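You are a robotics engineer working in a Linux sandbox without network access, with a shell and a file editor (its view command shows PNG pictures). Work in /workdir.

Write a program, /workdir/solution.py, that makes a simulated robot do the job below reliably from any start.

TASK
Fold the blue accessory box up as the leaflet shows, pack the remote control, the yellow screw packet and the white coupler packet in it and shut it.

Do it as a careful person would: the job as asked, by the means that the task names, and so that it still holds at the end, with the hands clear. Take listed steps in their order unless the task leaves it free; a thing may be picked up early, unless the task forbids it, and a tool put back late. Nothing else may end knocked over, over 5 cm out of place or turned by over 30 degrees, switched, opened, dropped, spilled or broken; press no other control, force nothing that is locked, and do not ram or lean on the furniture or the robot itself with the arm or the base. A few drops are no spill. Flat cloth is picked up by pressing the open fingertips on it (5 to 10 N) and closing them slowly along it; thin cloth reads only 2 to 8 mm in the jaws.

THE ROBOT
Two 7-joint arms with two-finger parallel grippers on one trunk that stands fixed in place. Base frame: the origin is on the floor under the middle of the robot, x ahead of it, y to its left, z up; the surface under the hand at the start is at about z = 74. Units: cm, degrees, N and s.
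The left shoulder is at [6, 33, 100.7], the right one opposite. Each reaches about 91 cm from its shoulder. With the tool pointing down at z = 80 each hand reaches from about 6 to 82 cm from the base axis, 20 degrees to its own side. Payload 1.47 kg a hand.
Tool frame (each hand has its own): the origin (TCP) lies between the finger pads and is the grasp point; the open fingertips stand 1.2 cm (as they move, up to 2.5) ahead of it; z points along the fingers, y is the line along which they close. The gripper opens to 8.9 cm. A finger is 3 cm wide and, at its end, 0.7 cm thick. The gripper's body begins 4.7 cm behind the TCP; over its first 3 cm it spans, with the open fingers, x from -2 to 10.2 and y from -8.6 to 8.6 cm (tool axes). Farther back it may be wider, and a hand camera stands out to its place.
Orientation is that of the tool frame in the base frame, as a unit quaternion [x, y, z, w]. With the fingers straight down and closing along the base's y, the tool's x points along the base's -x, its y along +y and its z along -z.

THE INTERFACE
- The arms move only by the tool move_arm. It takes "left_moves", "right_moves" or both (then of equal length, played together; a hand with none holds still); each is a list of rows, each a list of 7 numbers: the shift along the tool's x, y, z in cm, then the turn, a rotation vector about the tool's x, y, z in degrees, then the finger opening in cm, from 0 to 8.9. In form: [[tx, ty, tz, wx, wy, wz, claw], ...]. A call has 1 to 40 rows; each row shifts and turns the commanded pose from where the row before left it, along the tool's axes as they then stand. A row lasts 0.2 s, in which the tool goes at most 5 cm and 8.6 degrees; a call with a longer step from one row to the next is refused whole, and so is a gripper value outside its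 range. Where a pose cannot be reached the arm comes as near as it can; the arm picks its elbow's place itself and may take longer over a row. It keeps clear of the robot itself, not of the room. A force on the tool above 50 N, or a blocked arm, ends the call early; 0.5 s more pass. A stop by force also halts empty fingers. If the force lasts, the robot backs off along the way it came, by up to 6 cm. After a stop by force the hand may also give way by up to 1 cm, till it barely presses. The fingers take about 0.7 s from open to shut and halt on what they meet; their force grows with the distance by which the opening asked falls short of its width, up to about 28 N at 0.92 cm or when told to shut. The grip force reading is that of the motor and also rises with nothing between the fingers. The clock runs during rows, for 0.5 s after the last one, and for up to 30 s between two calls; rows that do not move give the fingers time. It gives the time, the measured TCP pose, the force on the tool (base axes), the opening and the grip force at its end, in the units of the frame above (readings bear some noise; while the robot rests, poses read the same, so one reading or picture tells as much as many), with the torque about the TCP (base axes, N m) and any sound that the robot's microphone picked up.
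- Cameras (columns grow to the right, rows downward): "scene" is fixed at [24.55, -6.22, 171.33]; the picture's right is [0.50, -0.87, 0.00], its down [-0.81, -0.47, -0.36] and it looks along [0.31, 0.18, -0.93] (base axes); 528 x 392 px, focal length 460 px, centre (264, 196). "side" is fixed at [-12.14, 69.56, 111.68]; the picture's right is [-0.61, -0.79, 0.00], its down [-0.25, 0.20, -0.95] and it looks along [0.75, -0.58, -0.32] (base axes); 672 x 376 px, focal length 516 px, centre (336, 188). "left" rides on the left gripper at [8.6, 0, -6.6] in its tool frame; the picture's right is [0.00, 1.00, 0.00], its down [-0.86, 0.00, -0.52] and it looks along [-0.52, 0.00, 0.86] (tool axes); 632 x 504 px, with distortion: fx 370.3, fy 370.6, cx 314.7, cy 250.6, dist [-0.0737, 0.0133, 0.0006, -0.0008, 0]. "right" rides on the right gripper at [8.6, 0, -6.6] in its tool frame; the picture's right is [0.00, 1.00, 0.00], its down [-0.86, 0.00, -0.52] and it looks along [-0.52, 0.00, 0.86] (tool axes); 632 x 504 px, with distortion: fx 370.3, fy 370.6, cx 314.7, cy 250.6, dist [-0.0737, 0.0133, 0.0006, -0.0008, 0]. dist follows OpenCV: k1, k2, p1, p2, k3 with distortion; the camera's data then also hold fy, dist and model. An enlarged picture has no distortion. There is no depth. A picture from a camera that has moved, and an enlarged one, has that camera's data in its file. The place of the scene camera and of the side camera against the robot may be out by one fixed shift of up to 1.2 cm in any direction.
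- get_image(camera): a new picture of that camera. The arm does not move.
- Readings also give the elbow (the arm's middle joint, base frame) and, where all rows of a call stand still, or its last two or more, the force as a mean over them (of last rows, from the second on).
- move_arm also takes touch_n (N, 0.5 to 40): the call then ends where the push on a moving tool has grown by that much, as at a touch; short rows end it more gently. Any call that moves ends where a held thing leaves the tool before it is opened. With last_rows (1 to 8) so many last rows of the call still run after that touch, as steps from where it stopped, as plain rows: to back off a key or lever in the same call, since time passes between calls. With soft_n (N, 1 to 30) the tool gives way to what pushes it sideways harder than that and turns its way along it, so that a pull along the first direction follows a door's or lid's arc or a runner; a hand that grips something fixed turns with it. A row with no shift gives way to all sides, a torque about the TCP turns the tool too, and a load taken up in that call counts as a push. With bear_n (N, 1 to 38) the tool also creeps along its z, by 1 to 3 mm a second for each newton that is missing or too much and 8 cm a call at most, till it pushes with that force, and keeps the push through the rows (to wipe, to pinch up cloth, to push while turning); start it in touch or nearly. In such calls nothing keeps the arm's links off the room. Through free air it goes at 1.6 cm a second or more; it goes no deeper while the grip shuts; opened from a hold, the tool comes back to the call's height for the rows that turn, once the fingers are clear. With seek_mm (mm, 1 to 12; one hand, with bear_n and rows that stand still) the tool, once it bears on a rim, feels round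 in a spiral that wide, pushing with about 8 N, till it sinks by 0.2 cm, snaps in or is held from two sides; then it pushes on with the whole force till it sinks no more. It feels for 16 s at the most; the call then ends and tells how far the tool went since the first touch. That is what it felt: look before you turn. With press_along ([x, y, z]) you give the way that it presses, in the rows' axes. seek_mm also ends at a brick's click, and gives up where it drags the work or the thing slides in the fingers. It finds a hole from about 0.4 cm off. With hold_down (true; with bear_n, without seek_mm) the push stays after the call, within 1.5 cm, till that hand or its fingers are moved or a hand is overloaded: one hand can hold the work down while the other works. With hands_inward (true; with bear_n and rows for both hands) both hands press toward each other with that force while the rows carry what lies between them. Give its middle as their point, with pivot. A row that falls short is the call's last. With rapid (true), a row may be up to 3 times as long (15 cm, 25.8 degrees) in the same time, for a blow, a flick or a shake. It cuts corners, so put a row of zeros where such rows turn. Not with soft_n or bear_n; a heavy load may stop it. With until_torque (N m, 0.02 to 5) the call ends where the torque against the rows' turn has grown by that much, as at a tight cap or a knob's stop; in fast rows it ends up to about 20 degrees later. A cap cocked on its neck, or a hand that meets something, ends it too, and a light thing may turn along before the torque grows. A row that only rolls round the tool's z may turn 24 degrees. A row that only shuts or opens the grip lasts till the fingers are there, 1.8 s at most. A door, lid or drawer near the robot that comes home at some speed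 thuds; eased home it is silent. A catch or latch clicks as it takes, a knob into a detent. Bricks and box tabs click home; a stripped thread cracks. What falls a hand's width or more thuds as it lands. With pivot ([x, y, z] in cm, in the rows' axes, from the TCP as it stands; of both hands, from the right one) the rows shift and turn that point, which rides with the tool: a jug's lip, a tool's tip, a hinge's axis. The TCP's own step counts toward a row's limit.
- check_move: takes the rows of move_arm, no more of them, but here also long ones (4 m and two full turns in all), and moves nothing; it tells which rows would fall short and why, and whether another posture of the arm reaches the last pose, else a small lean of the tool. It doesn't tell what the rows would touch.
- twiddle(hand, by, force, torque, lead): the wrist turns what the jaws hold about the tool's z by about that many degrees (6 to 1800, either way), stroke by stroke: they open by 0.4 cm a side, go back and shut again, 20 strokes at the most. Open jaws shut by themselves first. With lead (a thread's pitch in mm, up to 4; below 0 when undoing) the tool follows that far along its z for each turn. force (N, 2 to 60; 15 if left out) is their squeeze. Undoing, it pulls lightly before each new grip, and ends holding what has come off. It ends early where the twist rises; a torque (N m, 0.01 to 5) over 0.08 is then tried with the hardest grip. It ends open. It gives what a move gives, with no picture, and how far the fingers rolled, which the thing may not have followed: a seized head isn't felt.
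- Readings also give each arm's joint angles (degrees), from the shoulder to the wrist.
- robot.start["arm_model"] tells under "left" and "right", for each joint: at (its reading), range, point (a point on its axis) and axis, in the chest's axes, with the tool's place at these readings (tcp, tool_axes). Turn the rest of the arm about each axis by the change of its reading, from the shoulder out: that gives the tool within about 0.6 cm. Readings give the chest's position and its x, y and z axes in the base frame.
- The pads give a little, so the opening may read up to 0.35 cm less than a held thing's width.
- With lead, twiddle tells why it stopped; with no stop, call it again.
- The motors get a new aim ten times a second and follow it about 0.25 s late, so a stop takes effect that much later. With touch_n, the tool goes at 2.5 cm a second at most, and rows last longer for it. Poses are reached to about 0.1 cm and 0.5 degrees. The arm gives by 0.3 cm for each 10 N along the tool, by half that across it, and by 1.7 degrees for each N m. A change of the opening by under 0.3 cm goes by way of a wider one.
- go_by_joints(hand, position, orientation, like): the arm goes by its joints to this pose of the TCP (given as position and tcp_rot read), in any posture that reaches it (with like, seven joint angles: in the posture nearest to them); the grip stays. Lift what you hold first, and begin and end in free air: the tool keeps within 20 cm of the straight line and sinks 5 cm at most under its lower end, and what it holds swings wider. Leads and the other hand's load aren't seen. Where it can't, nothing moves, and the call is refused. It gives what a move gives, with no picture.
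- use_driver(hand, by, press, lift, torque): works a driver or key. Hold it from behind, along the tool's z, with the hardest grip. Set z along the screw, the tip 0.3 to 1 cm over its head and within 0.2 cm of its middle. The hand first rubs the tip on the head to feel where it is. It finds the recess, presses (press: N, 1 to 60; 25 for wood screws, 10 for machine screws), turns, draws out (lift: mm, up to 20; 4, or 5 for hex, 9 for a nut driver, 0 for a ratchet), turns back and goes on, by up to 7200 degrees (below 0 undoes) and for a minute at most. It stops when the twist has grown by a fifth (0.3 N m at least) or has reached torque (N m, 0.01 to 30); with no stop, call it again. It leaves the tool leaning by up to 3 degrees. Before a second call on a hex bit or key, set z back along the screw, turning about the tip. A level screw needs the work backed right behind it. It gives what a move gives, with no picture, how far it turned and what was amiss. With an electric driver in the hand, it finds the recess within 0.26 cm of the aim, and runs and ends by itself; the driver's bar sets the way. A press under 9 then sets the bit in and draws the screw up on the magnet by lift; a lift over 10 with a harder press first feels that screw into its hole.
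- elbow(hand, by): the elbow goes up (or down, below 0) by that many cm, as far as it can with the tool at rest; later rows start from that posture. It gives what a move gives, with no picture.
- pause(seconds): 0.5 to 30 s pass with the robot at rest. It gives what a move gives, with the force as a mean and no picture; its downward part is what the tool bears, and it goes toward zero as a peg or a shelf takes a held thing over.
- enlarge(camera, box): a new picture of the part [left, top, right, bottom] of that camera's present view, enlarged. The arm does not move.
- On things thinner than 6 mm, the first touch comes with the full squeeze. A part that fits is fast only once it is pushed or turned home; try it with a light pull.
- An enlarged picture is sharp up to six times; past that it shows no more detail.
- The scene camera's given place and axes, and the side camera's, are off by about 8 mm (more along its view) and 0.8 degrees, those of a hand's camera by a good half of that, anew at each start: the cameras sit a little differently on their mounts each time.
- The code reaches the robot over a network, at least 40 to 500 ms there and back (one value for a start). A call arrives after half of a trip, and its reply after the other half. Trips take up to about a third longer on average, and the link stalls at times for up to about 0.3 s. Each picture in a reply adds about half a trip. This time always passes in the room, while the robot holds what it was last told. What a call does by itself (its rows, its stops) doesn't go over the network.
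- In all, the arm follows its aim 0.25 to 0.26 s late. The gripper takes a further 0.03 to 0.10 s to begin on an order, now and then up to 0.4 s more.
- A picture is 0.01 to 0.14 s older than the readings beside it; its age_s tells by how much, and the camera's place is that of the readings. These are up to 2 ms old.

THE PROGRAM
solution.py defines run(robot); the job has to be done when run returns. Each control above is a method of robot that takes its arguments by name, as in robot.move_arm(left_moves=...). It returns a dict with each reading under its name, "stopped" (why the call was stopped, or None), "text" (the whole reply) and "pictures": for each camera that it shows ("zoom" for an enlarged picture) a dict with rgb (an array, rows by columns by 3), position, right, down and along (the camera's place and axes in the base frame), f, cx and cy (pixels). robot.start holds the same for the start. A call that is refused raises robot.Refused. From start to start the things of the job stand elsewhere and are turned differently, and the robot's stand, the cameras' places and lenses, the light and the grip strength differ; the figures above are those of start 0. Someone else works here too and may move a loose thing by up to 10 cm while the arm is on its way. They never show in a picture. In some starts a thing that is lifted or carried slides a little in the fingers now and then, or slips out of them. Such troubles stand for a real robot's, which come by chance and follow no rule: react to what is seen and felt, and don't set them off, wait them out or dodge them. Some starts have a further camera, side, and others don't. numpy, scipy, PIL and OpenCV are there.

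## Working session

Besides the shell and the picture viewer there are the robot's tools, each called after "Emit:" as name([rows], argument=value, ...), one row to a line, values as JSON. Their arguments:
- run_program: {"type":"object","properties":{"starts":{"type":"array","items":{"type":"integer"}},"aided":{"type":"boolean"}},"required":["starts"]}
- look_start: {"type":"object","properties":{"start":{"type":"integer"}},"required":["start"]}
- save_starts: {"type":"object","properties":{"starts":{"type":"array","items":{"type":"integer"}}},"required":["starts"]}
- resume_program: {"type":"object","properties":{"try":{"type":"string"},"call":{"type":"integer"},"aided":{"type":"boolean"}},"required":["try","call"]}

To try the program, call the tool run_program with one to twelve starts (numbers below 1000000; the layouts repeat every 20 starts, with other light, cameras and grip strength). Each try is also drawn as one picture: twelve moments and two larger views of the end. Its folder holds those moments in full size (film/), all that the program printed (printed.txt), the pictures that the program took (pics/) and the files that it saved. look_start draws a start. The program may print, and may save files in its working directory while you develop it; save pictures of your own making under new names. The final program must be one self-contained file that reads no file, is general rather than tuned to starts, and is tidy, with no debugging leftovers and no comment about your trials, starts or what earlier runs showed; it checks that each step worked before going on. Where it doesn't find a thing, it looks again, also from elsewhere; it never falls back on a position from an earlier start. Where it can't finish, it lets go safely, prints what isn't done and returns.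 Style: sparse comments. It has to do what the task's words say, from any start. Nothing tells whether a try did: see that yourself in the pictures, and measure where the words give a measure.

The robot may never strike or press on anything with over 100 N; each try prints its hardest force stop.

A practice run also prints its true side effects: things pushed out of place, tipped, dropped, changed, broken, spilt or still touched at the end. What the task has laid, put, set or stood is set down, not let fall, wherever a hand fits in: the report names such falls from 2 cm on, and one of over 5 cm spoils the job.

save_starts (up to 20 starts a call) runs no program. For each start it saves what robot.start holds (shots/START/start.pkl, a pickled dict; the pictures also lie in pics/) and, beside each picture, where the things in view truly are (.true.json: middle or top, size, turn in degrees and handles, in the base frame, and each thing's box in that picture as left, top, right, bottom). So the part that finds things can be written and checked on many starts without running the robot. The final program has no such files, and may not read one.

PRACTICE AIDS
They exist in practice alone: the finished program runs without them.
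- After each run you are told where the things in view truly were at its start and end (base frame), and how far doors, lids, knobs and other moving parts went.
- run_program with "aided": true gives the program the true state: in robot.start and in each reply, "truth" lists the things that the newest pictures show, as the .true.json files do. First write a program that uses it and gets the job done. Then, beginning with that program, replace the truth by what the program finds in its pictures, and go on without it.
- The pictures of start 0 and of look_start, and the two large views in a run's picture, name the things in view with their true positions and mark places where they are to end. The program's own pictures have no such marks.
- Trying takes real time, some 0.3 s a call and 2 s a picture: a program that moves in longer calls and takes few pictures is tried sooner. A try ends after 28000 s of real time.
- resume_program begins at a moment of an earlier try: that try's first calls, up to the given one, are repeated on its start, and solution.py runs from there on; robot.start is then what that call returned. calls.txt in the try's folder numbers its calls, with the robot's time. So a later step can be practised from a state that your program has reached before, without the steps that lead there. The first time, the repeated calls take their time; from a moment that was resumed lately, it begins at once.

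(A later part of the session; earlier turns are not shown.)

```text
truly, at the end (base frame, cm): blue accessory box middle [42.4, 15.0, 74.1], turned -91.0 degrees; remote control middle [42.7, 15.0, 75.1], turned -91.0 degrees; blue accessory box inside top [42.8, 14.9, 74.3], turned -91.0 degrees; yellow screw packet middle [43.0, 20.7, 75.1], turned -93.0 degrees; white coupler packet middle [42.8, 9.6, 75.1], turned -88.0 degrees; red t-shirt middle [42.0, -32.0, 77.3]; grey washing basket middle [43.0, -32.6, 76.0], turned -90.0 degrees; blue accessory box left wall top middle [42.6, 24.5, 81.5], turned to 87.8 degrees (shut 90.0, open 0.0); blue accessory box left front ear middle [39.0, 24.5, 77.8], turned to 89.6 degrees (shut 90.0, open 0.0); blue accessory box left lid wing middle [42.5, 23.7, 78.9], turned to 89.1 degrees (shut 90.0, open 0.0); blue accessory box left outer wall middle [42.6, 24.8, 77.8], turned to 89.6 degrees (shut 90.0, open 0.0); blue accessory box left inner wall middle [42.5, 24.1, 77.9], turned to 91.7 degrees (shut 90.0, open 0.0); blue accessory box left back ear middle [45.9, 24.4, 77.6], turned to 89.6 degrees (shut 90.0, open 0.0); blue accessory box lid middle [42.4, 15.0, 81.6], turned to 87.6 degrees (shut 90.0, open 0.0); blue accessory box tuck flap middle [36.5, 15.1, 78.4], turned to 91.7 degrees (shut 90.0, open 0.0); blue accessory box front wall middle [36.0, 15.1, 77.8], turned to 86.8 degrees (shut 90.0, open 0.0)
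truly, parts that move: blue accessory box right inner wall turns from 90 (shut) to 0 (open) degrees: 0 at the start, 0 to 109.8 on the way, 98 at the end; blue accessory box right wall top turns from 90 (shut) to 0 (open) degrees: 0 at the start, 0 to 98.6 on the way, 81.3 at the end; blue accessory box front wall turns from 90 (shut) to 0 (open) degrees: 0 at the start, -24.5 to 134.8 on the way, 86.8 at the end; blue accessory box right outer wall turns from 90 (shut) to 0 (open) degrees: 0 at the start, -0.6 to 89.9 on the way, 89.7 at the end; blue accessory box right front ear turns from 90 (shut) to 0 (open) degrees: -0 at the start, -6.3 to 166.2 on the way, 89.6 at the end; blue accessory box back wall turns from 90 (shut) to 0 (open) degrees: -0 at the start, -0.1 to 135.9 on the way, 91 at the end; blue accessory box left front ear turns from 90 (shut) to 0 (open) degrees: -0 at the start, -0.9 to 167.6 on the way, 89.6 at the end; blue accessory box left outer wall turns from 90 (shut) to 0 (open) degrees: 0 at the start, -0.6 to 90.3 on the way, 89.6 at the end
[340] look: [42.4 15.1 -0.6] sh[0.9] e[0.05 0.12 0.42] llw=89.0/89 liw=97.0/92 rlw=78.5/nan
t 783.9 real 1403

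start 32: the program ran to its end; ended at 796 s after 348 calls; force stops 0; side effects: none; picture: runs/051_start32/film.png
truly, at the start (base frame, cm): blue accessory box middle [46.1, 20.2, 74.1], turned -104.0 degrees; remote control middle [61.0, -3.4, 75.8], turned -90.0 degrees; blue accessory box inside top [46.4, 20.1, 74.3], turned -104.0 degrees; yellow screw packet middle [61.0, -10.8, 75.8], turned -90.0 degrees; white coupler packet middle [61.0, -18.3, 75.8], turned -90.0 degrees; blue accessory box front wall middle [36.6, 22.6, 74.1], turned to 0.0 degrees (shut 90.0, open 0.0); blue accessory box right outer wall middle [42.7, 7.1, 74.1], turned to 0.0 degrees (shut 90.0, open 0.0); blue accessory box right front ear middle [33.7, 10.7, 74.1], turned to -0.0 degrees (shut 90.0, open 0.0); blue accessory box back wall middle [55.6, 17.8, 74.1], turned to -0.0 degrees (shut 90.0, open 0.0); blue accessory box right inner wall middle [40.8, -0.6, 74.1], turned to 0.0 degrees (shut 90.0, open 0.0); blue accessory box right wall top middle [41.8, 3.2, 74.1], turned to 0.0 degrees (shut 90.0, open 0.0); red t-shirt middle [42.0, -37.0, 77.3]; blue accessory box left front ear middle [39.7, 34.4, 74.1], turned to -0.0 degrees (shut 90.0, open 0.0); goods board middle [60.0, -10.8, 74.5], turned -90.0 degrees; blue accessory box left outer wall middle [49.4, 33.3, 74.1], turned to 0.0 degrees (shut 90.0, open 0.0); blue accessory box right back ear middle [52.4, 5.9, 74.1], turned to 0.0 degrees (shut 90.0, open 0.0)
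truly, at the end (base frame, cm): blue accessory box middle [43.7, 14.6, 74.1], turned -92.0 degrees; remote control middle [44.1, 14.5, 75.1], turned -93.0 degrees; blue accessory box inside top [44.1, 14.6, 74.3], turned -92.0 degrees; yellow screw packet middle [43.9, 20.2, 75.1], turned -93.0 degrees; white coupler packet middle [43.3, 9.1, 75.1], turned -91.0 degrees; red t-shirt middle [42.0, -37.0, 77.3]; grey washing basket middle [43.0, -37.6, 76.0], turned -90.0 degrees; blue accessory box left wall top middle [44.0, 24.1, 81.4], turned to 92.4 degrees (shut 90.0, open 0.0); blue accessory box left front ear middle [40.6, 24.2, 77.7], turned to 89.6 degrees (shut 90.0, open 0.0); blue accessory box left outer wall middle [44.1, 24.4, 77.8], turned to 89.6 degrees (shut 90.0, open 0.0); blue accessory box left lid wing middle [44.0, 23.3, 78.8], turned to 89.2 degrees (shut 90.0, open 0.0); blue accessory box left inner wall middle [44.0, 23.7, 77.8], turned to 87.0 degrees (shut 90.0, open 0.0); blue accessory box left back ear middle [47.4, 24.0, 77.6], turned to 89.6 degrees (shut 90.0, open 0.0); blue accessory box lid middle [43.7, 14.6, 81.5], turned to 88.4 degrees (shut 90.0, open 0.0); goods board middle [60.0, -10.8, 74.5], turned -90.0 degrees; blue accessory box tuck flap middle [37.8, 14.8, 78.3], turned to 91.3 degrees (shut 90.0, open 0.0)
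truly, parts that move: blue accessory box front wall turns from 90 (shut) to 0 (open) degrees: 0 at the start, -24.7 to 135.5 on the way, 89.3 at the end; blue accessory box right outer wall turns from 90 (shut) to 0 (open) degrees: 0 at the start, -0.7 to 89.9 on the way, 89.7 at the end; blue accessory box right front ear turns from 90 (shut) to 0 (open) degrees: -0 at the start, -6.8 to 165.3 on the way, 89.6 at the end; blue accessory box back wall turns from 90 (shut) to 0 (open) degrees: -0 at the start, -0.1 to 136.3 on the way, 91 at the end; blue accessory box right inner wall turns from 90 (shut) to 0 (open) degrees: 0 at the start, 0 to 108.9 on the way, 96.9 at the end; blue accessory box right wall top turns from 90 (shut) to 0 (open) degrees: 0 at the start, 0 to 98.5 on the way, 82.4 at the end; blue accessory box left front ear turns from 90 (shut) to 0 (open) degrees: -0 at the start, -1.5 to 165.5 on the way, 89.6 at the end; blue accessory box left outer wall turns from 90 (shut) to 0 (open) degrees: 0 at the start, -1 to 90.3 on the way, 89.6 at the end
[348] look: [43.8 14.7 -1.7] sh[0.9] e[0.15 0.14 0.28] llw=89.0/89 lwt=83.0/92! liw=97.0/87! rlw=78.7/nan
t 796.1 real 1458

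start 25: the program ran to its end; ended at 762 s after 328 calls; force stops 0; side effects: none; picture: runs/051_start25/film.png
truly, at the start (base frame, cm): blue accessory box middle [34.3, 21.5, 74.1], turned -68.0 degrees; remote control middle [58.0, 2.5, 75.8], turned -85.0 degrees; blue accessory box inside top [34.7, 21.7, 74.3], turned -68.0 degrees; yellow screw packet middle [58.7, -4.9, 75.8], turned -85.0 degrees; white coupler packet middle [59.3, -12.3, 75.8], turned -85.0 degrees; blue accessory box back wall middle [43.4, 25.2, 74.1], turned to -0.0 degrees (shut 90.0, open 0.0); red t-shirt middle [37.0, -32.0, 77.3]; goods board middle [57.7, -4.9, 74.5], turned -85.0 degrees; blue accessory box right inner wall middle [42.3, 1.6, 74.1], turned to 0.0 degrees (shut 90.0, open 0.0); blue accessory box right back ear middle [47.9, 13.7, 74.1], turned to 0.0 degrees (shut 90.0, open 0.0); blue accessory box lid middle [52.4, 28.8, 74.1], turned to -0.0 degrees (shut 90.0, open 0.0); blue accessory box right outer wall middle [39.4, 9.0, 74.1], turned to 0.0 degrees (shut 90.0, open 0.0); blue accessory box left back ear middle [38.7, 36.5, 74.1], turned to 0.0 degrees (shut 90.0, open 0.0); grey washing basket middle [38.0, -32.6, 76.0], turned -90.0 degrees; blue accessory box right wall top middle [40.8, 5.3, 74.1], turned to 0.0 degrees (shut 90.0, open 0.0); blue accessory box front wall middle [25.3, 17.9, 74.1], turned to 0.0 degrees (shut 90.0, open 0.0)
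truly, at the end (base frame, cm): blue accessory box middle [41.5, 15.0, 74.1], turned -91.0 degrees; remote control middle [41.9, 14.7, 75.1], turned -91.0 degrees; blue accessory box inside top [41.9, 15.0, 74.3], turned -91.0 degrees; yellow screw packet middle [42.2, 20.3, 75.1], turned -93.0 degrees; white coupler packet middle [41.5, 9.2, 75.1], turned -91.0 degrees; red t-shirt middle [37.0, -32.0, 77.3]; grey washing basket middle [38.0, -32.6, 76.0], turned -90.0 degrees; blue accessory box left wall top middle [41.6, 24.6, 81.5], turned to 82.4 degrees (shut 90.0, open 0.0); blue accessory box left outer wall middle [41.6, 24.9, 77.8], turned to 89.7 degrees (shut 90.0, open 0.0); blue accessory box left lid wing middle [41.6, 23.8, 78.8], turned to 89.2 degrees (shut 90.0, open 0.0); blue accessory box left front ear middle [38.2, 24.6, 77.7], turned to 89.6 degrees (shut 90.0, open 0.0); blue accessory box left inner wall middle [41.6, 24.2, 77.9], turned to 97.0 degrees (shut 90.0, open 0.0); blue accessory box left back ear middle [44.9, 24.5, 77.6], turned to 89.6 degrees (shut 90.0, open 0.0); blue accessory box lid middle [41.5, 15.0, 81.5], turned to 88.4 degrees (shut 90.0, open 0.0); blue accessory box tuck flap middle [35.6, 15.1, 78.3], turned to 91.3 degrees (shut 90.0, open 0.0); blue accessory box front wall middle [35.3, 15.1, 77.8], turned to 89.3 degrees (shut 90.0, open 0.0)
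truly, parts that move: blue accessory box back wall turns from 90 (shut) to 0 (open) degrees: -0 at the start, -0.1 to 136.3 on the way, 91 at the end; blue accessory box right inner wall turns from 90 (shut) to 0 (open) degrees: 0 at the start, -0.3 to 99.1 on the way, 95 at the end; blue accessory box right back ear turns from 90 (shut) to 0 (open) degrees: 0 at the start, 0 to 158.4 on the way, 89.6 at the end; blue accessory box lid turns from 90 (shut) to 0 (open) degrees: -0 at the start, -2.3 to 88.4 on the way, 88.4 at the end; blue accessory box right outer wall turns from 90 (shut) to 0 (open) degrees: 0 at the start, -1.2 to 90.2 on the way, 89.7 at the end; blue accessory box left back ear turns from 90 (shut) to 0 (open) degrees: 0 at the start, -0.1 to 152.9 on the way, 89.6 at the end; blue accessory box right wall top turns from 90 (shut) to 0 (open) degrees: 0 at the start, -0.5 to 98.9 on the way, 84.4 at the end; blue accessory box front wall turns from 90 (shut) to 0 (open) degrees: 0 at the start, -24.2 to 134 on the way, 89.3 at the end
[328] look: [41.6 15.  -0.6] sh[0.8] e[0.15 0.04 0.42] llw=89.0/89 rlw=89.0/nan
t 761.4 real 1421

start 38: the program ran to its end; ended at 427 s after 188 calls; force stops 1, the hardest at 55 N; side effects: none; picture: runs/051_start38/film.png
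truly, at the start (base frame, cm): blue accessory box middle [36.8, 17.4, 74.1], turned -76.0 degrees; remote control middle [59.8, 2.0, 75.8], turned -93.0 degrees; blue accessory box inside top [37.2, 17.5, 74.3], turned -76.0 degrees; yellow screw packet middle [59.4, -5.4, 75.8], turned -93.0 degrees; white coupler packet middle [59.1, -12.9, 75.8], turned -93.0 degrees; blue accessory box right inner wall middle [41.9, -3.4, 74.1], turned to 0.0 degrees (shut 90.0, open 0.0); blue accessory box right wall top middle [41.0, 0.4, 74.1], turned to 0.0 degrees (shut 90.0, open 0.0); blue accessory box left back ear middle [43.3, 31.6, 74.1], turned to 0.0 degrees (shut 90.0, open 0.0); blue accessory box back wall middle [46.4, 19.7, 74.1], turned to -0.0 degrees (shut 90.0, open 0.0); goods board middle [58.4, -5.4, 74.5], turned -93.0 degrees; red t-shirt middle [42.0, -32.0, 77.3]; blue accessory box left lid wing middle [53.1, 33.1, 74.1], turned to 0.0 degrees (shut 90.0, open 0.0); blue accessory box right outer wall middle [40.0, 4.2, 74.1], turned to 0.0 degrees (shut 90.0, open 0.0); blue accessory box lid middle [55.7, 22.0, 74.1], turned to -0.0 degrees (shut 90.0, open 0.0); blue accessory box left outer wall middle [33.7, 30.5, 74.1], turned to 0.0 degrees (shut 90.0, open 0.0); grey washing basket middle [43.0, -32.6, 76.0], turned -90.0 degrees
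truly, at the end (base frame, cm): blue accessory box middle [42.2, 13.9, 74.1], turned -90.0 degrees; remote control middle [59.9, 2.0, 75.8], turned -93.0 degrees; blue accessory box inside top [42.6, 13.9, 74.3], turned -90.0 degrees; yellow screw packet middle [59.5, -5.4, 75.8], turned -93.0 degrees; white coupler packet middle [59.1, -12.9, 75.8], turned -93.0 degrees; red t-shirt middle [42.0, -32.0, 77.3]; grey washing basket middle [43.0, -32.6, 76.0], turned -90.0 degrees; blue accessory box left wall top middle [42.1, 28.4, 80.2], turned to 32.7 degrees (shut 90.0, open 0.0); blue accessory box left lid wing middle [52.0, 25.4, 86.9], turned to 1.2 degrees (shut 90.0, open 0.0); blue accessory box left inner wall middle [42.1, 25.1, 81.9], turned to 72.7 degrees (shut 90.0, open 0.0); blue accessory box left outer wall middle [42.1, 26.0, 77.0], turned to 50.8 degrees (shut 90.0, open 0.0); blue accessory box left front ear middle [37.9, 23.4, 78.2], turned to 89.6 degrees (shut 90.0, open 0.0); blue accessory box left back ear middle [46.6, 23.7, 78.3], turned to 84.7 degrees (shut 90.0, open 0.0); blue accessory box right inner wall middle [42.4, -7.5, 74.4], turned to 0.8 degrees (shut 90.0, open 0.0); blue accessory box tuck flap middle [54.7, 14.0, 95.8], turned to -0.0 degrees (shut 90.0, open 0.0); blue accessory box right lid wing middle [52.2, 2.5, 86.9], turned to 1.3 degrees (shut 90.0, open 0.0)
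truly, parts that move: blue accessory box right inner wall turns from 90 (shut) to 0 (open) degrees: 0 at the start, 0 to 0.9 on the way, 0.8 at the end; blue accessory box right wall top turns from 90 (shut) to 0 (open) degrees: 0 at the start, 0 to 1 on the way, 0.9 at the end; blue accessory box left back ear turns from 90 (shut) to 0 (open) degrees: 0 at the start, -0.4 to 156.1 on the way, 84.7 at the end; blue accessory box back wall turns from 90 (shut) to 0 (open) degrees: -0 at the start, -0.1 to 136.3 on the way, 73.6 at the end; blue accessory box left lid wing turns from 90 (shut) to 0 (open) degrees: 0 at the start, 0 to 2.1 on the way, 1.2 at the end; blue accessory box right outer wall turns from 90 (shut) to 0 (open) degrees: 0 at the start, -1.7 to 14.4 on the way, 0.5 at the end; blue accessory box lid turns from 90 (shut) to 0 (open) degrees: -0 at the start, -0.9 to 2.2 on the way, 0.1 at the end; blue accessory box left outer wall turns from 90 (shut) to 0 (open) degrees: 0 at the start, -1 to 90.9 on the way, 50.8 at the end
GIVEUP the left wall did not lock
t 427.4 real 899

start 29: the program ran to its end; ended at 492 s after 191 calls; force stops 0; side effects: none; picture: runs/051_start29/film.png
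truly, at the start (base frame, cm): blue accessory box middle [53.2, 9.9, 74.1], turned -93.0 degrees; remote control middle [65.0, -19.2, 75.8], turned -8.0 degrees; blue accessory box inside top [53.6, 9.9, 74.3], turned -93.0 degrees; yellow screw packet middle [72.3, -20.3, 75.8], turned -8.0 degrees; white coupler packet middle [79.7, -21.3, 75.8], turned -8.0 degrees; blue accessory box left front ear middle [44.2, 22.7, 74.1], turned to -0.0 degrees (shut 90.0, open 0.0); blue accessory box front wall middle [43.5, 10.4, 74.1], turned to 0.0 degrees (shut 90.0, open 0.0); blue accessory box right inner wall middle [52.1, -11.5, 74.1], turned to 0.0 degrees (shut 90.0, open 0.0); blue accessory box left outer wall middle [54.0, 23.4, 74.1], turned to 0.0 degrees (shut 90.0, open 0.0); blue accessory box right wall top middle [52.3, -7.5, 74.1], turned to 0.0 degrees (shut 90.0, open 0.0); blue accessory box left wall top middle [54.2, 27.4, 74.1], turned to 0.0 degrees (shut 90.0, open 0.0); blue accessory box right front ear middle [42.9, -1.8, 74.1], turned to -0.0 degrees (shut 90.0, open 0.0); blue accessory box right outer wall middle [52.5, -3.6, 74.1], turned to 0.0 degrees (shut 90.0, open 0.0); blue accessory box left inner wall middle [54.4, 31.3, 74.1], turned to 0.0 degrees (shut 90.0, open 0.0); blue accessory box left back ear middle [63.5, 21.6, 74.1], turned to 0.0 degrees (shut 90.0, open 0.0); blue accessory box back wall middle [63.0, 9.4, 74.1], turned to -0.0 degrees (shut 90.0, open 0.0)
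truly, at the end (base frame, cm): blue accessory box middle [44.7, 14.0, 74.1], turned -89.0 degrees; remote control middle [65.0, -19.2, 75.8], turned -8.0 degrees; blue accessory box inside top [45.1, 14.0, 74.3], turned -89.0 degrees; yellow screw packet middle [72.3, -20.3, 75.8], turned -8.0 degrees; white coupler packet middle [79.7, -21.3, 75.8], turned -8.0 degrees; blue accessory box left wall top middle [44.5, 28.4, 80.2], turned to 33.1 degrees (shut 90.0, open 0.0); blue accessory box left inner wall middle [44.5, 25.2, 81.9], turned to 72.2 degrees (shut 90.0, open 0.0); blue accessory box left lid wing middle [54.2, 25.5, 87.0], turned to 1.1 degrees (shut 90.0, open 0.0); red t-shirt middle [52.0, -47.0, 77.3]; blue accessory box left outer wall middle [44.5, 26.1, 77.0], turned to 50.7 degrees (shut 90.0, open 0.0); blue accessory box left front ear middle [40.3, 23.4, 78.2], turned to 89.5 degrees (shut 90.0, open 0.0); blue accessory box left back ear middle [49.0, 23.7, 78.3], turned to 85.8 degrees (shut 90.0, open 0.0); grey washing basket middle [53.0, -47.6, 76.0], turned -90.0 degrees; blue accessory box right inner wall middle [45.0, -7.5, 74.3], turned to 0.7 degrees (shut 90.0, open 0.0); blue accessory box tuck flap middle [56.9, 14.1, 95.9], turned to 0.1 degrees (shut 90.0, open 0.0); blue accessory box right lid wing middle [54.5, 2.6, 87.0], turned to 1.3 degrees (shut 90.0, open 0.0)
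truly, parts that move: blue accessory box left front ear turns from 90 (shut) to 0 (open) degrees: -0 at the start, -1.2 to 168.8 on the way, 89.5 at the end; blue accessory box front wall turns from 90 (shut) to 0 (open) degrees: 0 at the start, -25.2 to 135.2 on the way, 76.3 at the end; blue accessory box right inner wall turns from 90 (shut) to 0 (open) degrees: 0 at the start, 0 to 0.8 on the way, 0.7 at the end; blue accessory box left outer wall turns from 90 (shut) to 0 (open) degrees: 0 at the start, -1.2 to 90.6 on the way, 50.7 at the end; blue accessory box right wall top turns from 90 (shut) to 0 (open) degrees: 0 at the start, 0 to 1 on the way, 0.9 at the end; blue accessory box left wall top turns from 90 (shut) to 0 (open) degrees: 0 at the start, 0 to 61.9 on the way, 33.1 at the end; blue accessory box right front ear turns from 90 (shut) to 0 (open) degrees: -0 at the start, -6.7 to 166.6 on the way, 89.7 at the end; blue accessory box right outer wall turns from 90 (shut) to 0 (open) degrees: 0 at the start, -0.7 to 14.1 on the way, 0.2 at the end
GIVEUP the left wall did not lock
t 491.4 real 985

start 34: the program ran to its end; ended at 1014 s after 380 calls; force stops 1, the hardest at 50 N; side effects: none; picture: runs/051_start34/film.png
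truly, at the start (base frame, cm): blue accessory box middle [43.1, 7.4, 74.1], turned -75.0 degrees; remote control middle [65.6, -12.7, 75.8], turned -92.0 degrees; blue accessory box inside top [43.5, 7.5, 74.3], turned -75.0 degrees; yellow screw packet middle [65.4, -20.1, 75.8], turned -92.0 degrees; white coupler packet middle [65.2, -27.6, 75.8], turned -92.0 degrees; red t-shirt middle [47.0, -47.0, 77.3]; grey washing basket middle [48.0, -47.6, 76.0], turned -90.0 degrees; blue accessory box right inner wall middle [48.7, -13.2, 74.1], turned to 0.0 degrees (shut 90.0, open 0.0); goods board middle [64.4, -20.0, 74.5], turned -92.0 degrees; blue accessory box front wall middle [33.7, 4.9, 74.1], turned to 0.0 degrees (shut 90.0, open 0.0); blue accessory box left front ear middle [30.6, 16.7, 74.1], turned to -0.0 degrees (shut 90.0, open 0.0); blue accessory box left outer wall middle [39.6, 20.4, 74.1], turned to 0.0 degrees (shut 90.0, open 0.0); blue accessory box right wall top middle [47.7, -9.5, 74.1], turned to 0.0 degrees (shut 90.0, open 0.0); blue accessory box left wall top middle [38.5, 24.3, 74.1], turned to 0.0 degrees (shut 90.0, open 0.0); blue accessory box left back ear middle [49.2, 21.8, 74.1], turned to 0.0 degrees (shut 90.0, open 0.0); blue accessory box back wall middle [52.6, 10.0, 74.1], turned to -0.0 degrees (shut 90.0, open 0.0)
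truly, at the end (base frame, cm): blue accessory box middle [41.5, 13.5, 74.1], turned -90.0 degrees; remote control middle [41.9, 13.6, 75.1], turned -90.0 degrees; blue accessory box inside top [41.9, 13.5, 74.3], turned -90.0 degrees; yellow screw packet middle [41.7, 19.4, 75.1], turned -91.0 degrees; white coupler packet middle [41.7, 7.8, 75.1], turned -89.0 degrees; blue accessory box left wall top middle [41.5, 23.0, 81.4], turned to 91.8 degrees (shut 90.0, open 0.0); red t-shirt middle [47.0, -47.0, 77.3]; blue accessory box left lid wing middle [41.5, 22.3, 78.9], turned to 89.1 degrees (shut 90.0, open 0.0); blue accessory box left outer wall middle [41.5, 23.4, 77.8], turned to 89.6 degrees (shut 90.0, open 0.0); blue accessory box left front ear middle [38.1, 23.0, 77.7], turned to 89.6 degrees (shut 90.0, open 0.0); grey washing basket middle [48.0, -47.6, 76.0], turned -90.0 degrees; blue accessory box left inner wall middle [41.5, 22.7, 77.8], turned to 87.6 degrees (shut 90.0, open 0.0); blue accessory box left back ear middle [44.8, 23.0, 77.6], turned to 89.6 degrees (shut 90.0, open 0.0); goods board middle [64.4, -20.1, 74.5], turned -92.0 degrees; blue accessory box lid middle [41.6, 13.5, 81.6], turned to 87.4 degrees (shut 90.0, open 0.0); blue accessory box right wall top middle [41.5, 4.0, 81.5], turned to 82.3 degrees (shut 90.0, open 0.0)
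truly, parts that move: blue accessory box right inner wall turns from 90 (shut) to 0 (open) degrees: 0 at the start, 0 to 109.6 on the way, 97.1 at the end; blue accessory box front wall turns from 90 (shut) to 0 (open) degrees: 0 at the start, -25.5 to 135 on the way, 89.3 at the end; blue accessory box left front ear turns from 90 (shut) to 0 (open) degrees: -0 at the start, -0.9 to 166.8 on the way, 89.6 at the end; blue accessory box left outer wall turns from 90 (shut) to 0 (open) degrees: 0 at the start, -1.1 to 90.3 on the way, 89.6 at the end; blue accessory box right wall top turns from 90 (shut) to 0 (open) degrees: 0 at the start, 0 to 98.8 on the way, 82.3 at the end; blue accessory box left wall top turns from 90 (shut) to 0 (open) degrees: 0 at the start, 0 to 98.6 on the way, 91.8 at the end; blue accessory box left back ear turns from 90 (shut) to 0 (open) degrees: 0 at the start, -0.4 to 153.1 on the way, 89.6 at the end; blue accessory box back wall turns from 90 (shut) to 0 (open) degrees: -0 at the start, -0.1 to 136.3 on the way, 91 at the end
[380] look: [41.5 13.6  0. ] sh[0.7] e[-0.02  0.1   0.03] l=79.0/87 llw=89.0/89 lwt=83.0/92 liw=97.0/88! rlw=89.0/nan
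t 1012.5 real 1806

start 22: the program ran to its end; ended at 884 s after 345 calls; force stops 0; side effects: none; picture: runs/051_start22/film.png
truly, at the start (base frame, cm): blue accessory box middle [48.9, 7.8, 74.1], turned -87.0 degrees; remote control middle [65.3, -12.4, 75.8], turned -89.0 degrees; blue accessory box inside top [49.3, 7.8, 74.3], turned -87.0 degrees; yellow screw packet middle [65.4, -19.8, 75.8], turned -89.0 degrees; white coupler packet middle [65.5, -27.3, 75.8], turned -89.0 degrees; blue accessory box front wall middle [39.1, 7.3, 74.1], turned to 0.0 degrees (shut 90.0, open 0.0); blue accessory box left front ear middle [38.6, 19.6, 74.1], turned to -0.0 degrees (shut 90.0, open 0.0); blue accessory box left outer wall middle [48.2, 21.2, 74.1], turned to 0.0 degrees (shut 90.0, open 0.0); blue accessory box back wall middle [58.7, 8.2, 74.1], turned to -0.0 degrees (shut 90.0, open 0.0); blue accessory box left wall top middle [48.0, 25.2, 74.1], turned to 0.0 degrees (shut 90.0, open 0.0); blue accessory box left back ear middle [57.9, 20.4, 74.1], turned to 0.0 degrees (shut 90.0, open 0.0); blue accessory box right front ear middle [39.8, -4.9, 74.1], turned to -0.0 degrees (shut 90.0, open 0.0); blue accessory box right outer wall middle [49.5, -5.7, 74.1], turned to 0.0 degrees (shut 90.0, open 0.0); blue accessory box left inner wall middle [47.9, 29.1, 74.1], turned to 0.0 degrees (shut 90.0, open 0.0); blue accessory box right back ear middle [59.1, -4.0, 74.1], turned to 0.0 degrees (shut 90.0, open 0.0); blue accessory box right wall top middle [49.7, -9.7, 74.1], turned to 0.0 degrees (shut 90.0, open 0.0)
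truly, at the end (base frame, cm): blue accessory box middle [41.1, 13.2, 74.1], turned -89.0 degrees; remote control middle [41.6, 13.2, 75.1], turned -89.0 degrees; blue accessory box inside top [41.5, 13.2, 74.3], turned -89.0 degrees; yellow screw packet middle [41.2, 18.9, 75.1], turned -89.0 degrees; white coupler packet middle [41.3, 7.6, 75.1], turned -90.0 degrees; red t-shirt middle [47.0, -47.0, 77.3]; blue accessory box left wall top middle [41.0, 22.7, 81.5], turned to 81.8 degrees (shut 90.0, open 0.0); grey washing basket middle [48.0, -47.6, 76.0], turned -90.0 degrees; blue accessory box left outer wall middle [41.0, 23.0, 77.8], turned to 89.7 degrees (shut 90.0, open 0.0); blue accessory box left lid wing middle [41.0, 21.9, 78.8], turned to 89.2 degrees (shut 90.0, open 0.0); blue accessory box left front ear middle [37.4, 22.7, 77.8], turned to 89.6 degrees (shut 90.0, open 0.0); blue accessory box left inner wall middle [41.0, 22.3, 78.0], turned to 97.6 degrees (shut 90.0, open 0.0); blue accessory box left back ear middle [44.3, 22.8, 77.6], turned to 89.6 degrees (shut 90.0, open 0.0); goods board middle [64.4, -19.9, 74.5], turned -89.0 degrees; blue accessory box lid middle [41.2, 13.2, 81.5], turned to 88.2 degrees (shut 90.0, open 0.0); blue accessory box right wall top middle [41.3, 3.7, 81.5], turned to 81.6 degrees (shut 90.0, open 0.0)
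truly, parts that move: blue accessory box front wall turns from 90 (shut) to 0 (open) degrees: 0 at the start, -24.7 to 134.9 on the way, 86.8 at the end; blue accessory box left front ear turns from 90 (shut) to 0 (open) degrees: -0 at the start, -0.9 to 167.6 on the way, 89.6 at the end; blue accessory box left outer wall turns from 90 (shut) to 0 (open) degrees: 0 at the start, -1.3 to 90.3 on the way, 89.7 at the end; blue accessory box back wall turns from 90 (shut) to 0 (open) degrees: -0 at the start, -0.1 to 136.5 on the way, 91 at the end; blue accessory box left wall top turns from 90 (shut) to 0 (open) degrees: 0 at the start, 0 to 99.4 on the way, 81.8 at the end; blue accessory box left back ear turns from 90 (shut) to 0 (open) degrees: 0 at the start, -0.2 to 152.7 on the way, 89.6 at the end; blue accessory box right front ear turns from 90 (shut) to 0 (open) degrees: -0 at the start, -5.6 to 162.9 on the way, 89.5 at the end; blue accessory box right outer wall turns from 90 (shut) to 0 (open) degrees: 0 at the start, -0.8 to 90 on the way, 89.7 at the end
[345] look: [41.1 13.2  1. ] sh[0.9] e[-0.01  0.02 -0.01] llw=89.0/89 rlw=78.9/nan
t 883.5 real 1550
```

```bash
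cd /workdir; cat runs/051_start26/dbg.txt; echo; tail -n 42 runs/051_start24/dbg.txt | cut -c1-200
```

```text
[17] survey: [47.2 22.8 15.9] sh[0.8 0.8 0.8 0.8 0.4] e[-0.15  0.02 -0.12]
[31] survey: [47.2 22.8 15.9] sh[0.8 0.8 0.8 0.8 0.4] e[-0.13  0.01 -0.15]
[45] survey: [47.2 22.8 15.8] sh[0.8 0.8 0.8 0.7 0.4] e[-0.14  0.03 -0.16]
GIVEUP the flat box was not found
t 115.2 real 157

[247] stowed: rem NONE[37.8 -4.4 74.  -3. ]
[250] goods: rem e[0.1 0.5 1.  0.5]
[255] look: [40.3 16.5  1.4] sh[0.7 0.6] e[-0.04  0.04  0.36] lwt=83.0/91 liw=97.0/88
[257] pinched: l[-6.1  3.2  3.5] F[-0. -0.  3.] g0.28 25N fw=90
[268] look: [40.4 19.1  0.4] sh[0.7] e[-0.01  0.05  0.45] lwt=83.0/91 liw=97.0/89
[270] found: rem NONE[37.8 -4.4 74.  -3. ]
[273] goods: rem e[0.1 0.5 1.  0.5]
[275] found: rem NONE[37.8 -4.4 74.  -3. ]
[278] goods: rem e[0.1 0.5 1.  0.5]
[280] found: rem NONE[37.8 -4.4 74.  -3. ]
[283] goods: rem e[0.1 0.5 1.  0.5]
[285] found: rem NONE[37.8 -4.4 74.  -3. ]
[287] stowed: rem NONE[37.8 -4.4 74.  -3. ]
[290] goods: rem e[0.1 0.5 1.  0.5]
[292] found: rem NONE[37.8 -4.4 74.  -3. ]
[295] goods: rem e[0.1 0.5 1.  0.5]
[297] found: rem NONE[37.8 -4.4 74.  -3. ]
[300] goods: rem e[0.1 0.5 1.  0.5]
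[302] found: rem NONE[37.8 -4.4 74.  -3. ]
[305] goods: rem e[0.1 0.5 1.  0.5]
[307] found: rem NONE[37.8 -4.4 74.  -3. ]
[309] stowed: rem NONE[37.8 -4.4 74.  -3. ]
[312] goods: rem e[0.1 0.5 1.  0.5]
[314] found: rem NONE[37.8 -4.4 74.  -3. ]
[317] goods: rem e[0.1 0.5 1.  0.5]
[319] found: rem NONE[37.8 -4.4 74.  -3. ]
[322] goods: rem e[0.1 0.5 1.  0.5]
[324] found: rem NONE[37.8 -4.4 74.  -3. ]
[327] goods: rem e[0.1 0.5 1.  0.5]
[329] found: rem NONE[37.8 -4.4 74.  -3. ]
[331] stowed: rem NONE[37.8 -4.4 74.  -3. ]
[334] goods: rem e[0.1 0.5 1.  0.5]
[336] found: rem NONE[37.8 -4.4 74.  -3. ]
[339] goods: rem e[0.1 0.5 1.  0.5]
[341] found: rem NONE[37.8 -4.4 74.  -3. ]
[344] goods: rem e[0.1 0.5 1.  0.5]
[346] found: rem NONE[37.8 -4.4 74.  -3. ]
[349] goods: rem e[0.1 0.5 1.  0.5]
[351] found: rem NONE[37.8 -4.4 74.  -3. ]
[353] stowed: rem NONE[37.8 -4.4 74.  -3. ]
GIVEUP the remote control did not get into the box
t 808.4 real 1404
```

```bash
cd /workdir && tail -n 45 runs/051_start38/dbg.txt | cut -c1-200; echo; tail -n 42 runs/051_start29/dbg.txt | cut -c1-200
```

```text
   >> 37 stopped in row 3 (left hand): the held thing left the tool
[40] look: [36.9 17.3 14.2] sh[0.7 0.6] e[ 0.02 -0.03  0.22] fw=59.9/59
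[45] look: [36.9 17.3 14.2] sh[0.8 0.7] e[ 0.03 -0.04  0.23]
[47] pinched: l[-6.1  3.1  3.3] F[-0. -0.  1.] g0.28 25N fw=90 box[-0.2  0.8 -0.2]
[56] back 97: l[ 8.3  3.2 15.4] F[-4.  2. 15.] g0.31 25N fw=4 bw=96 rfe=-7 box[ 6.6  2.6 -0.2]
[57] back free: l[ 8.5  3.1 15.4] F[ 1.  0. 16.] g0.31 25N fw=2 rfe=-1 bw=98 box[ 6.8  2.6 -1.2]
[59] back 112: l[11.6  3.2 14.7] F[ 1. -2.  7.] g0.31 24N fw=-5 bw=110 box[ 8.1  3.  -0.2]
[60] back over: l[16.   3.1 11.5] F[0. 1. 5.] g0.30 25N fw=-26 bw=136 box[9.8 3.3 0.8]
[68] look: [36.6 17.9 14.4] sh[0.7 0.2 0.7] e[0.05 0.03 0.41] bw=62.2/62
[82] look: [42.9 14.  -0.1] sh[0.9] e[-0.07  0.01 -0.07] fw=76.5/nan bw=58.9/nan
[85] look: [43.  14.  -0.1] sh[0.7 0.6] e[-0.05  0.02 -0.14]
[87] pinched: r[-6.2 -2.8  3.6] F[-0. -0.  2.] g0.27 26N fw=90
[92] ear over: l[-3.1  6.3  2.2] F[1. 0. 1.] g0.00 lfe=166 bw=63
[96] nudge off: l[13.5 22.  10.5] F[ 0. -0. -1.] g0.00 lfe=91 bw=71
[98] ear over: l[5.1 6.  3.2] F[-1.  0.  1.] g0.00 lbe=156 bw=56 box[-0.1 -0.2 -0.9]
[105] nudge off: l[13.6 22.  10.4] F[ 1. -0.  1.] g0.00 bw=69
[109] look: [43.  13.9  0.3] sh[0.6 0.7 0.5] e[0.08 0.01 0.25] lfe=91.6/91 lbe=85.2/84
[117] look: [42.9 13.9  0.2] sh[1.] e[-0.06  0.05  0.18] fw=76.8/nan bw=67.1/nan
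[120] look: [42.9 13.9  0.3] sh[0.7 0.7] e[-0.09  0.02  0.3 ]
[122] pinched: l[-6.   2.9  3.5] F[-0.  0.  3.] g0.26 25N fw=90 bw=66
[127] ear over: r[-3.1 -6.4  2.3] F[ 1. -0.  1.] g0.02 rfe=163
[131] nudge off: r[ 13.6 -21.8  10.6] F[-0. -0.  0.] g0.02 rfe=89 bw=68
[133] ear over: r[ 4.8 -6.1  3.3] F[-0. -1.  1.] g0.02 rbe=151 bw=55 box[-0.1  0.2  0.7]
[140] nudge off: r[ 13.4 -21.9  10.6] F[-0.  0.  0.] g0.02 bw=69
[144] look: [42.9 14.   0.2] sh[0.6 0.7 0.8] e[-0.03  0.03  0.16] rfe=89.6/89 rbe=82.9/82
[148] ears pinched: r[ 0.5 -9.5  2.4] F[ 0. -0.  0.] g0.30 25N rbe=91
[149] drag: l[-6.1  2.9  3.3] F[ 4. -1. -0.] g0.31 26N r[ 0.4 -9.5  1.8] F[-5. -1. 25.] g0.30 25N fw=92 bw=73
[150] drag: l[-6.1  2.9  3.4] F[ 4. -2.  0.] g0.31 25N r[ 0.2 -9.5  0.4] F[-5.  1. 29.] g0.30 25N bw=88
[157] eased: l[-6.3  2.8  3.3] F[-5. -0.  5.] g0.33 25N r[ 0.  -9.7  0.8] F[3. 1. 0.] g0.30 25N fw=90 box[-0.1 -0.2 -1.2]
[162] look: [42.6 13.9  0.1] sh[0.6 0.4 0.8] e[0.08 0.04 0.08] fw=88.4/90 bw=87.3/87 rfe=83.0/90
[166] rolled: l[-2.3 22.5  3.7] F[0. 0. 0.] g0.02 r[ 0.3 -9.8  1. ] F[0. 1. 2.] g0.29 25N row=14 fw=84 bw=75 box[-0.1 -0.3  0.9]
[167] side 60: l[-2.3 16.7 10.3] F[ 0.  0. -0.] g0.02 r[ 0.3 -9.5  1. ] F[ 0. -0.  5.] g0.33 26N liw=6 row=1 lwt=7 low=56 box[-0.1 -0.   0.9]
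[169] roll 120: l[-2.4  7.8  5.3] F[-0. -1.  3.] g4.66 0N lwt=45 liw=82 low=90 lbe=94 box[-0.2 -0.1  0.9]
[171] squeezed: l[-1.9  9.4  1.8] F[ 4. -6.  8.] g2.64 22N liw=116 rfe=85 rbe=84 lbe=90 fw=86 box[-0.6  0.7  0.9]
   >> 172 stopped in row 7 (left hand): the force on the tool passed its limit at 55 N (the readings are from after the stop)
[172] pressed: l[-1.   8.8  1.4] F[-6.  3. 25.] g2.77 28N liw=113 rbe=88 lwt=51 bw=79 box[ 0.   0.2 -1.1]
[174] relaxed: l[-1.4  9.1  1.6] F[ 1. -4. -0.] g3.06 3N rbe=85 fw=87
[175] squeezed: l[-2.2  9.7  1.6] F[ 3. -2. -0.] g1.10 12N liw=123 lwt=56 bw=81 box[-0.7  0.4  1.9]
[176] pressed: l[-2.   9.6  1.3] F[-8.  3. 31.] g1.04 9N rbe=88 rfe=88 box[-0.6  0.2  0.9]
[178] relaxed: l[-2.   9.6  1.8] F[ 0. -1. -0.] g3.04 0N liw=118 lwt=52 fw=88 bw=82 box[-0.5  0.2  0.9]
[179] squeezed: l[-2.4  9.4  1.3] F[1. 0. 1.] g1.00 5N lwt=59 box[-0.5 -0.   0.9]
[180] pressed: l[-2.3  9.3  1.2] F[-2.  1.  6.] g1.00 4N rbe=91 box[-0.5 -0.1  0.9]
[182] relaxed: l[-2.3  9.4  1.8] F[-0. -1.  0.] g3.06 0N lwt=53 box[-0.4  0.1  0.9]
GIVEUP the left wall did not lock
t 427.4 real 899

[44] look: [53.4  9.8 -2.6] sh[0.9 0.7] e[ 0.04 -0.03  0.39]
[46] pinched: l[-6.   3.1  3.9] F[-2. -1.  7.] g0.28 24N fw=90
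[59] back 97: l[ 8.3  3.2 16. ] F[-3.  2. 15.] g0.30 24N fw=2 bw=96 rfe=-7 box[ 7.1 -0.1 -0.4]
[60] back free: l[ 8.4  3.1 16. ] F[ 0.  1. 16.] g0.35 24N fw=1 rfe=-1 box[ 7.1 -0.1 -0.4]
[62] back 112: l[11.5  3.1 15.3] F[ 0. -1.  7.] g0.35 24N fw=-6 bw=110 box[ 8.5 -0.2 -0.4]
[63] back over: l[16.1  3.1 12. ] F[ 1. -0.  6.] g0.28 24N fw=-25 bw=136 box[10.3 -0.3  0.6]
[71] look: [46.9  9.9 -2. ] sh[0.8 0.4 0.6] e[ 0.02 -0.15  0.01] bw=62.2/62
[85] look: [45.2 14.  -0.3] sh[1.] e[ 0.03 -0.08  0.67] fw=76.4/76 bw=62.7/nan
[88] look: [45.2 14.  -0.3] sh[0.9 0.6] e[ 0.03 -0.09  0.67]
[90] pinched: r[-6.1 -3.   3.4] F[0. 0. 0.] g0.26 24N fw=90 box[ 0.2  0.2 -0.7]
[95] ear over: l[-3.2  6.2  2.3] F[1. 0. 0.] g0.02 lfe=169 bw=65
[99] nudge off: l[13.5 21.9 10.5] F[-0.  0.  0.] g0.02 lfe=93 bw=69
[101] ear over: l[4.9 6.  3.3] F[-1.  0.  1.] g0.02 lbe=157 bw=57
[108] nudge off: l[13.5 21.9 10.5] F[-0.  0.  0.] g0.02 bw=72 box[-0.   0.1 -0.7]
[112] look: [45.2 14.  -0.2] sh[0.8 0.7 0.4] e[ 0.02 -0.09  0.79] lfe=92.6/93 lbe=85.7/86
[120] look: [45.3 14.  -0.2] sh[1.] e[ 0.05 -0.12  0.82] fw=76.6/nan bw=67.8/nan
[123] look: [45.2 14.  -0.2] sh[0.9 0.7] e[ 0.04 -0.09  0.8 ]
[125] pinched: l[-6.1  3.   3.4] F[-0. -0.  0.] g0.26 24N fw=90
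[130] ear over: r[-3.2 -6.2  2.4] F[ 1. -1.  0.] g0.02 rfe=167 box[-0.1  0.2 -0.8]
[134] nudge off: r[ 13.6 -22.   10.4] F[-1.  0.  0.] g0.02 rfe=92 bw=69
[136] ear over: r[ 4.9 -6.1  3.3] F[-1. -1.  1.] g0.02 rbe=152 bw=56
[143] nudge off: r[ 13.6 -21.9  10.5] F[-0. -1.  0.] g0.02 bw=70
[147] look: [45.2 14.2  0.2] sh[0.6 0.7 0.9] e[0.03 0.01 0.23] rfe=95.1/92 rbe=85.7/83
[151] ears pinched: r[ 0.3 -9.6  2.5] F[-0.  0.  0.] g0.34 24N rfe=88 rbe=89
[152] drag: l[-6.2  2.9  3.2] F[ 4. -2.  0.] g0.32 24N r[ 0.2 -9.5  1.9] F[-4.  1. 25.] g0.34 24N fw=92 bw=73
[153] drag: l[-6.2  2.9  3.2] F[ 4. -3.  0.] g0.32 24N r[ 0.1 -9.5  0.4] F[-4.  3. 28.] g0.34 24N bw=90 box[-0.1  0.1  0.8]
[160] eased: l[-6.4  2.8  3.2] F[-2. -1.  4.] g0.31 24N r[-0.2 -9.8  0.7] F[3. 0. 0.] g0.33 24N fw=89 bw=88 box[-0.1 -0.2 -1.2]
[165] look: [44.8 13.9  0.7] sh[0.6 0.6 0.4] e[-0.01 -0.1   0.68] fw=88.4/89 bw=89.0/88 rfe=95.1/90 rlw=6.5/1
[169] rolled: l[-2.3 22.6  3.8] F[-0. -0.  0.] g0.00 r[ 0.1 -9.7  1. ] F[-0.  0.  1.] g0.28 24N row=14 fw=84 bw=77
[170] side 60: l[-2.4 16.5 10.5] F[1. 0. 0.] g0.00 r[ 0.1 -9.5  0.9] F[ 1. -0.  3.] g0.33 24N liw=6 row=1 lwt=7 low=57
[172] roll 120: l[-2.4  7.7  5.6] F[-1. -0.  3.] g4.65 0N lwt=57 liw=65 low=90 lbe=93 box[-0.2 -0.   1.3]
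[174] squeezed: l[-2.2  9.4  1.8] F[ 2. -2.  3.] g1.77 18N lfe=90 liw=118 lwt=53 lbe=90 fw=86 bw=80
[175] pressed: l[-2.1  9.3  1.4] F[-4.  3. 22.] g1.35 14N liw=123 bw=81
[177] relaxed: l[-2.3  9.3  2. ] F[ 0. -1. -0.] g3.04 0N liw=115
[178] squeezed: l[-2.4  9.4  1.6] F[0. 1. 1.] g0.91 8N liw=121 lwt=59
[179] pressed: l[-2.2  9.3  1.2] F[-4.  4. 18.] g0.91 14N bw=82
[181] relaxed: l[-2.4  9.3  2. ] F[ 0. -1.  1.] g2.97 0N liw=114 lwt=53
[182] squeezed: l[-2.4  9.4  1.6] F[-0.  1.  2.] g0.95 8N liw=120 lwt=59
[183] pressed: l[-2.3  9.4  1.3] F[-6.  5. 18.] g0.95 8N 
[185] relaxed: l[-2.4  9.3  2. ] F[ 0. -1.  0.] g3.04 0N liw=114 lwt=53
GIVEUP the left wall did not lock
t 491.4 real 985
```

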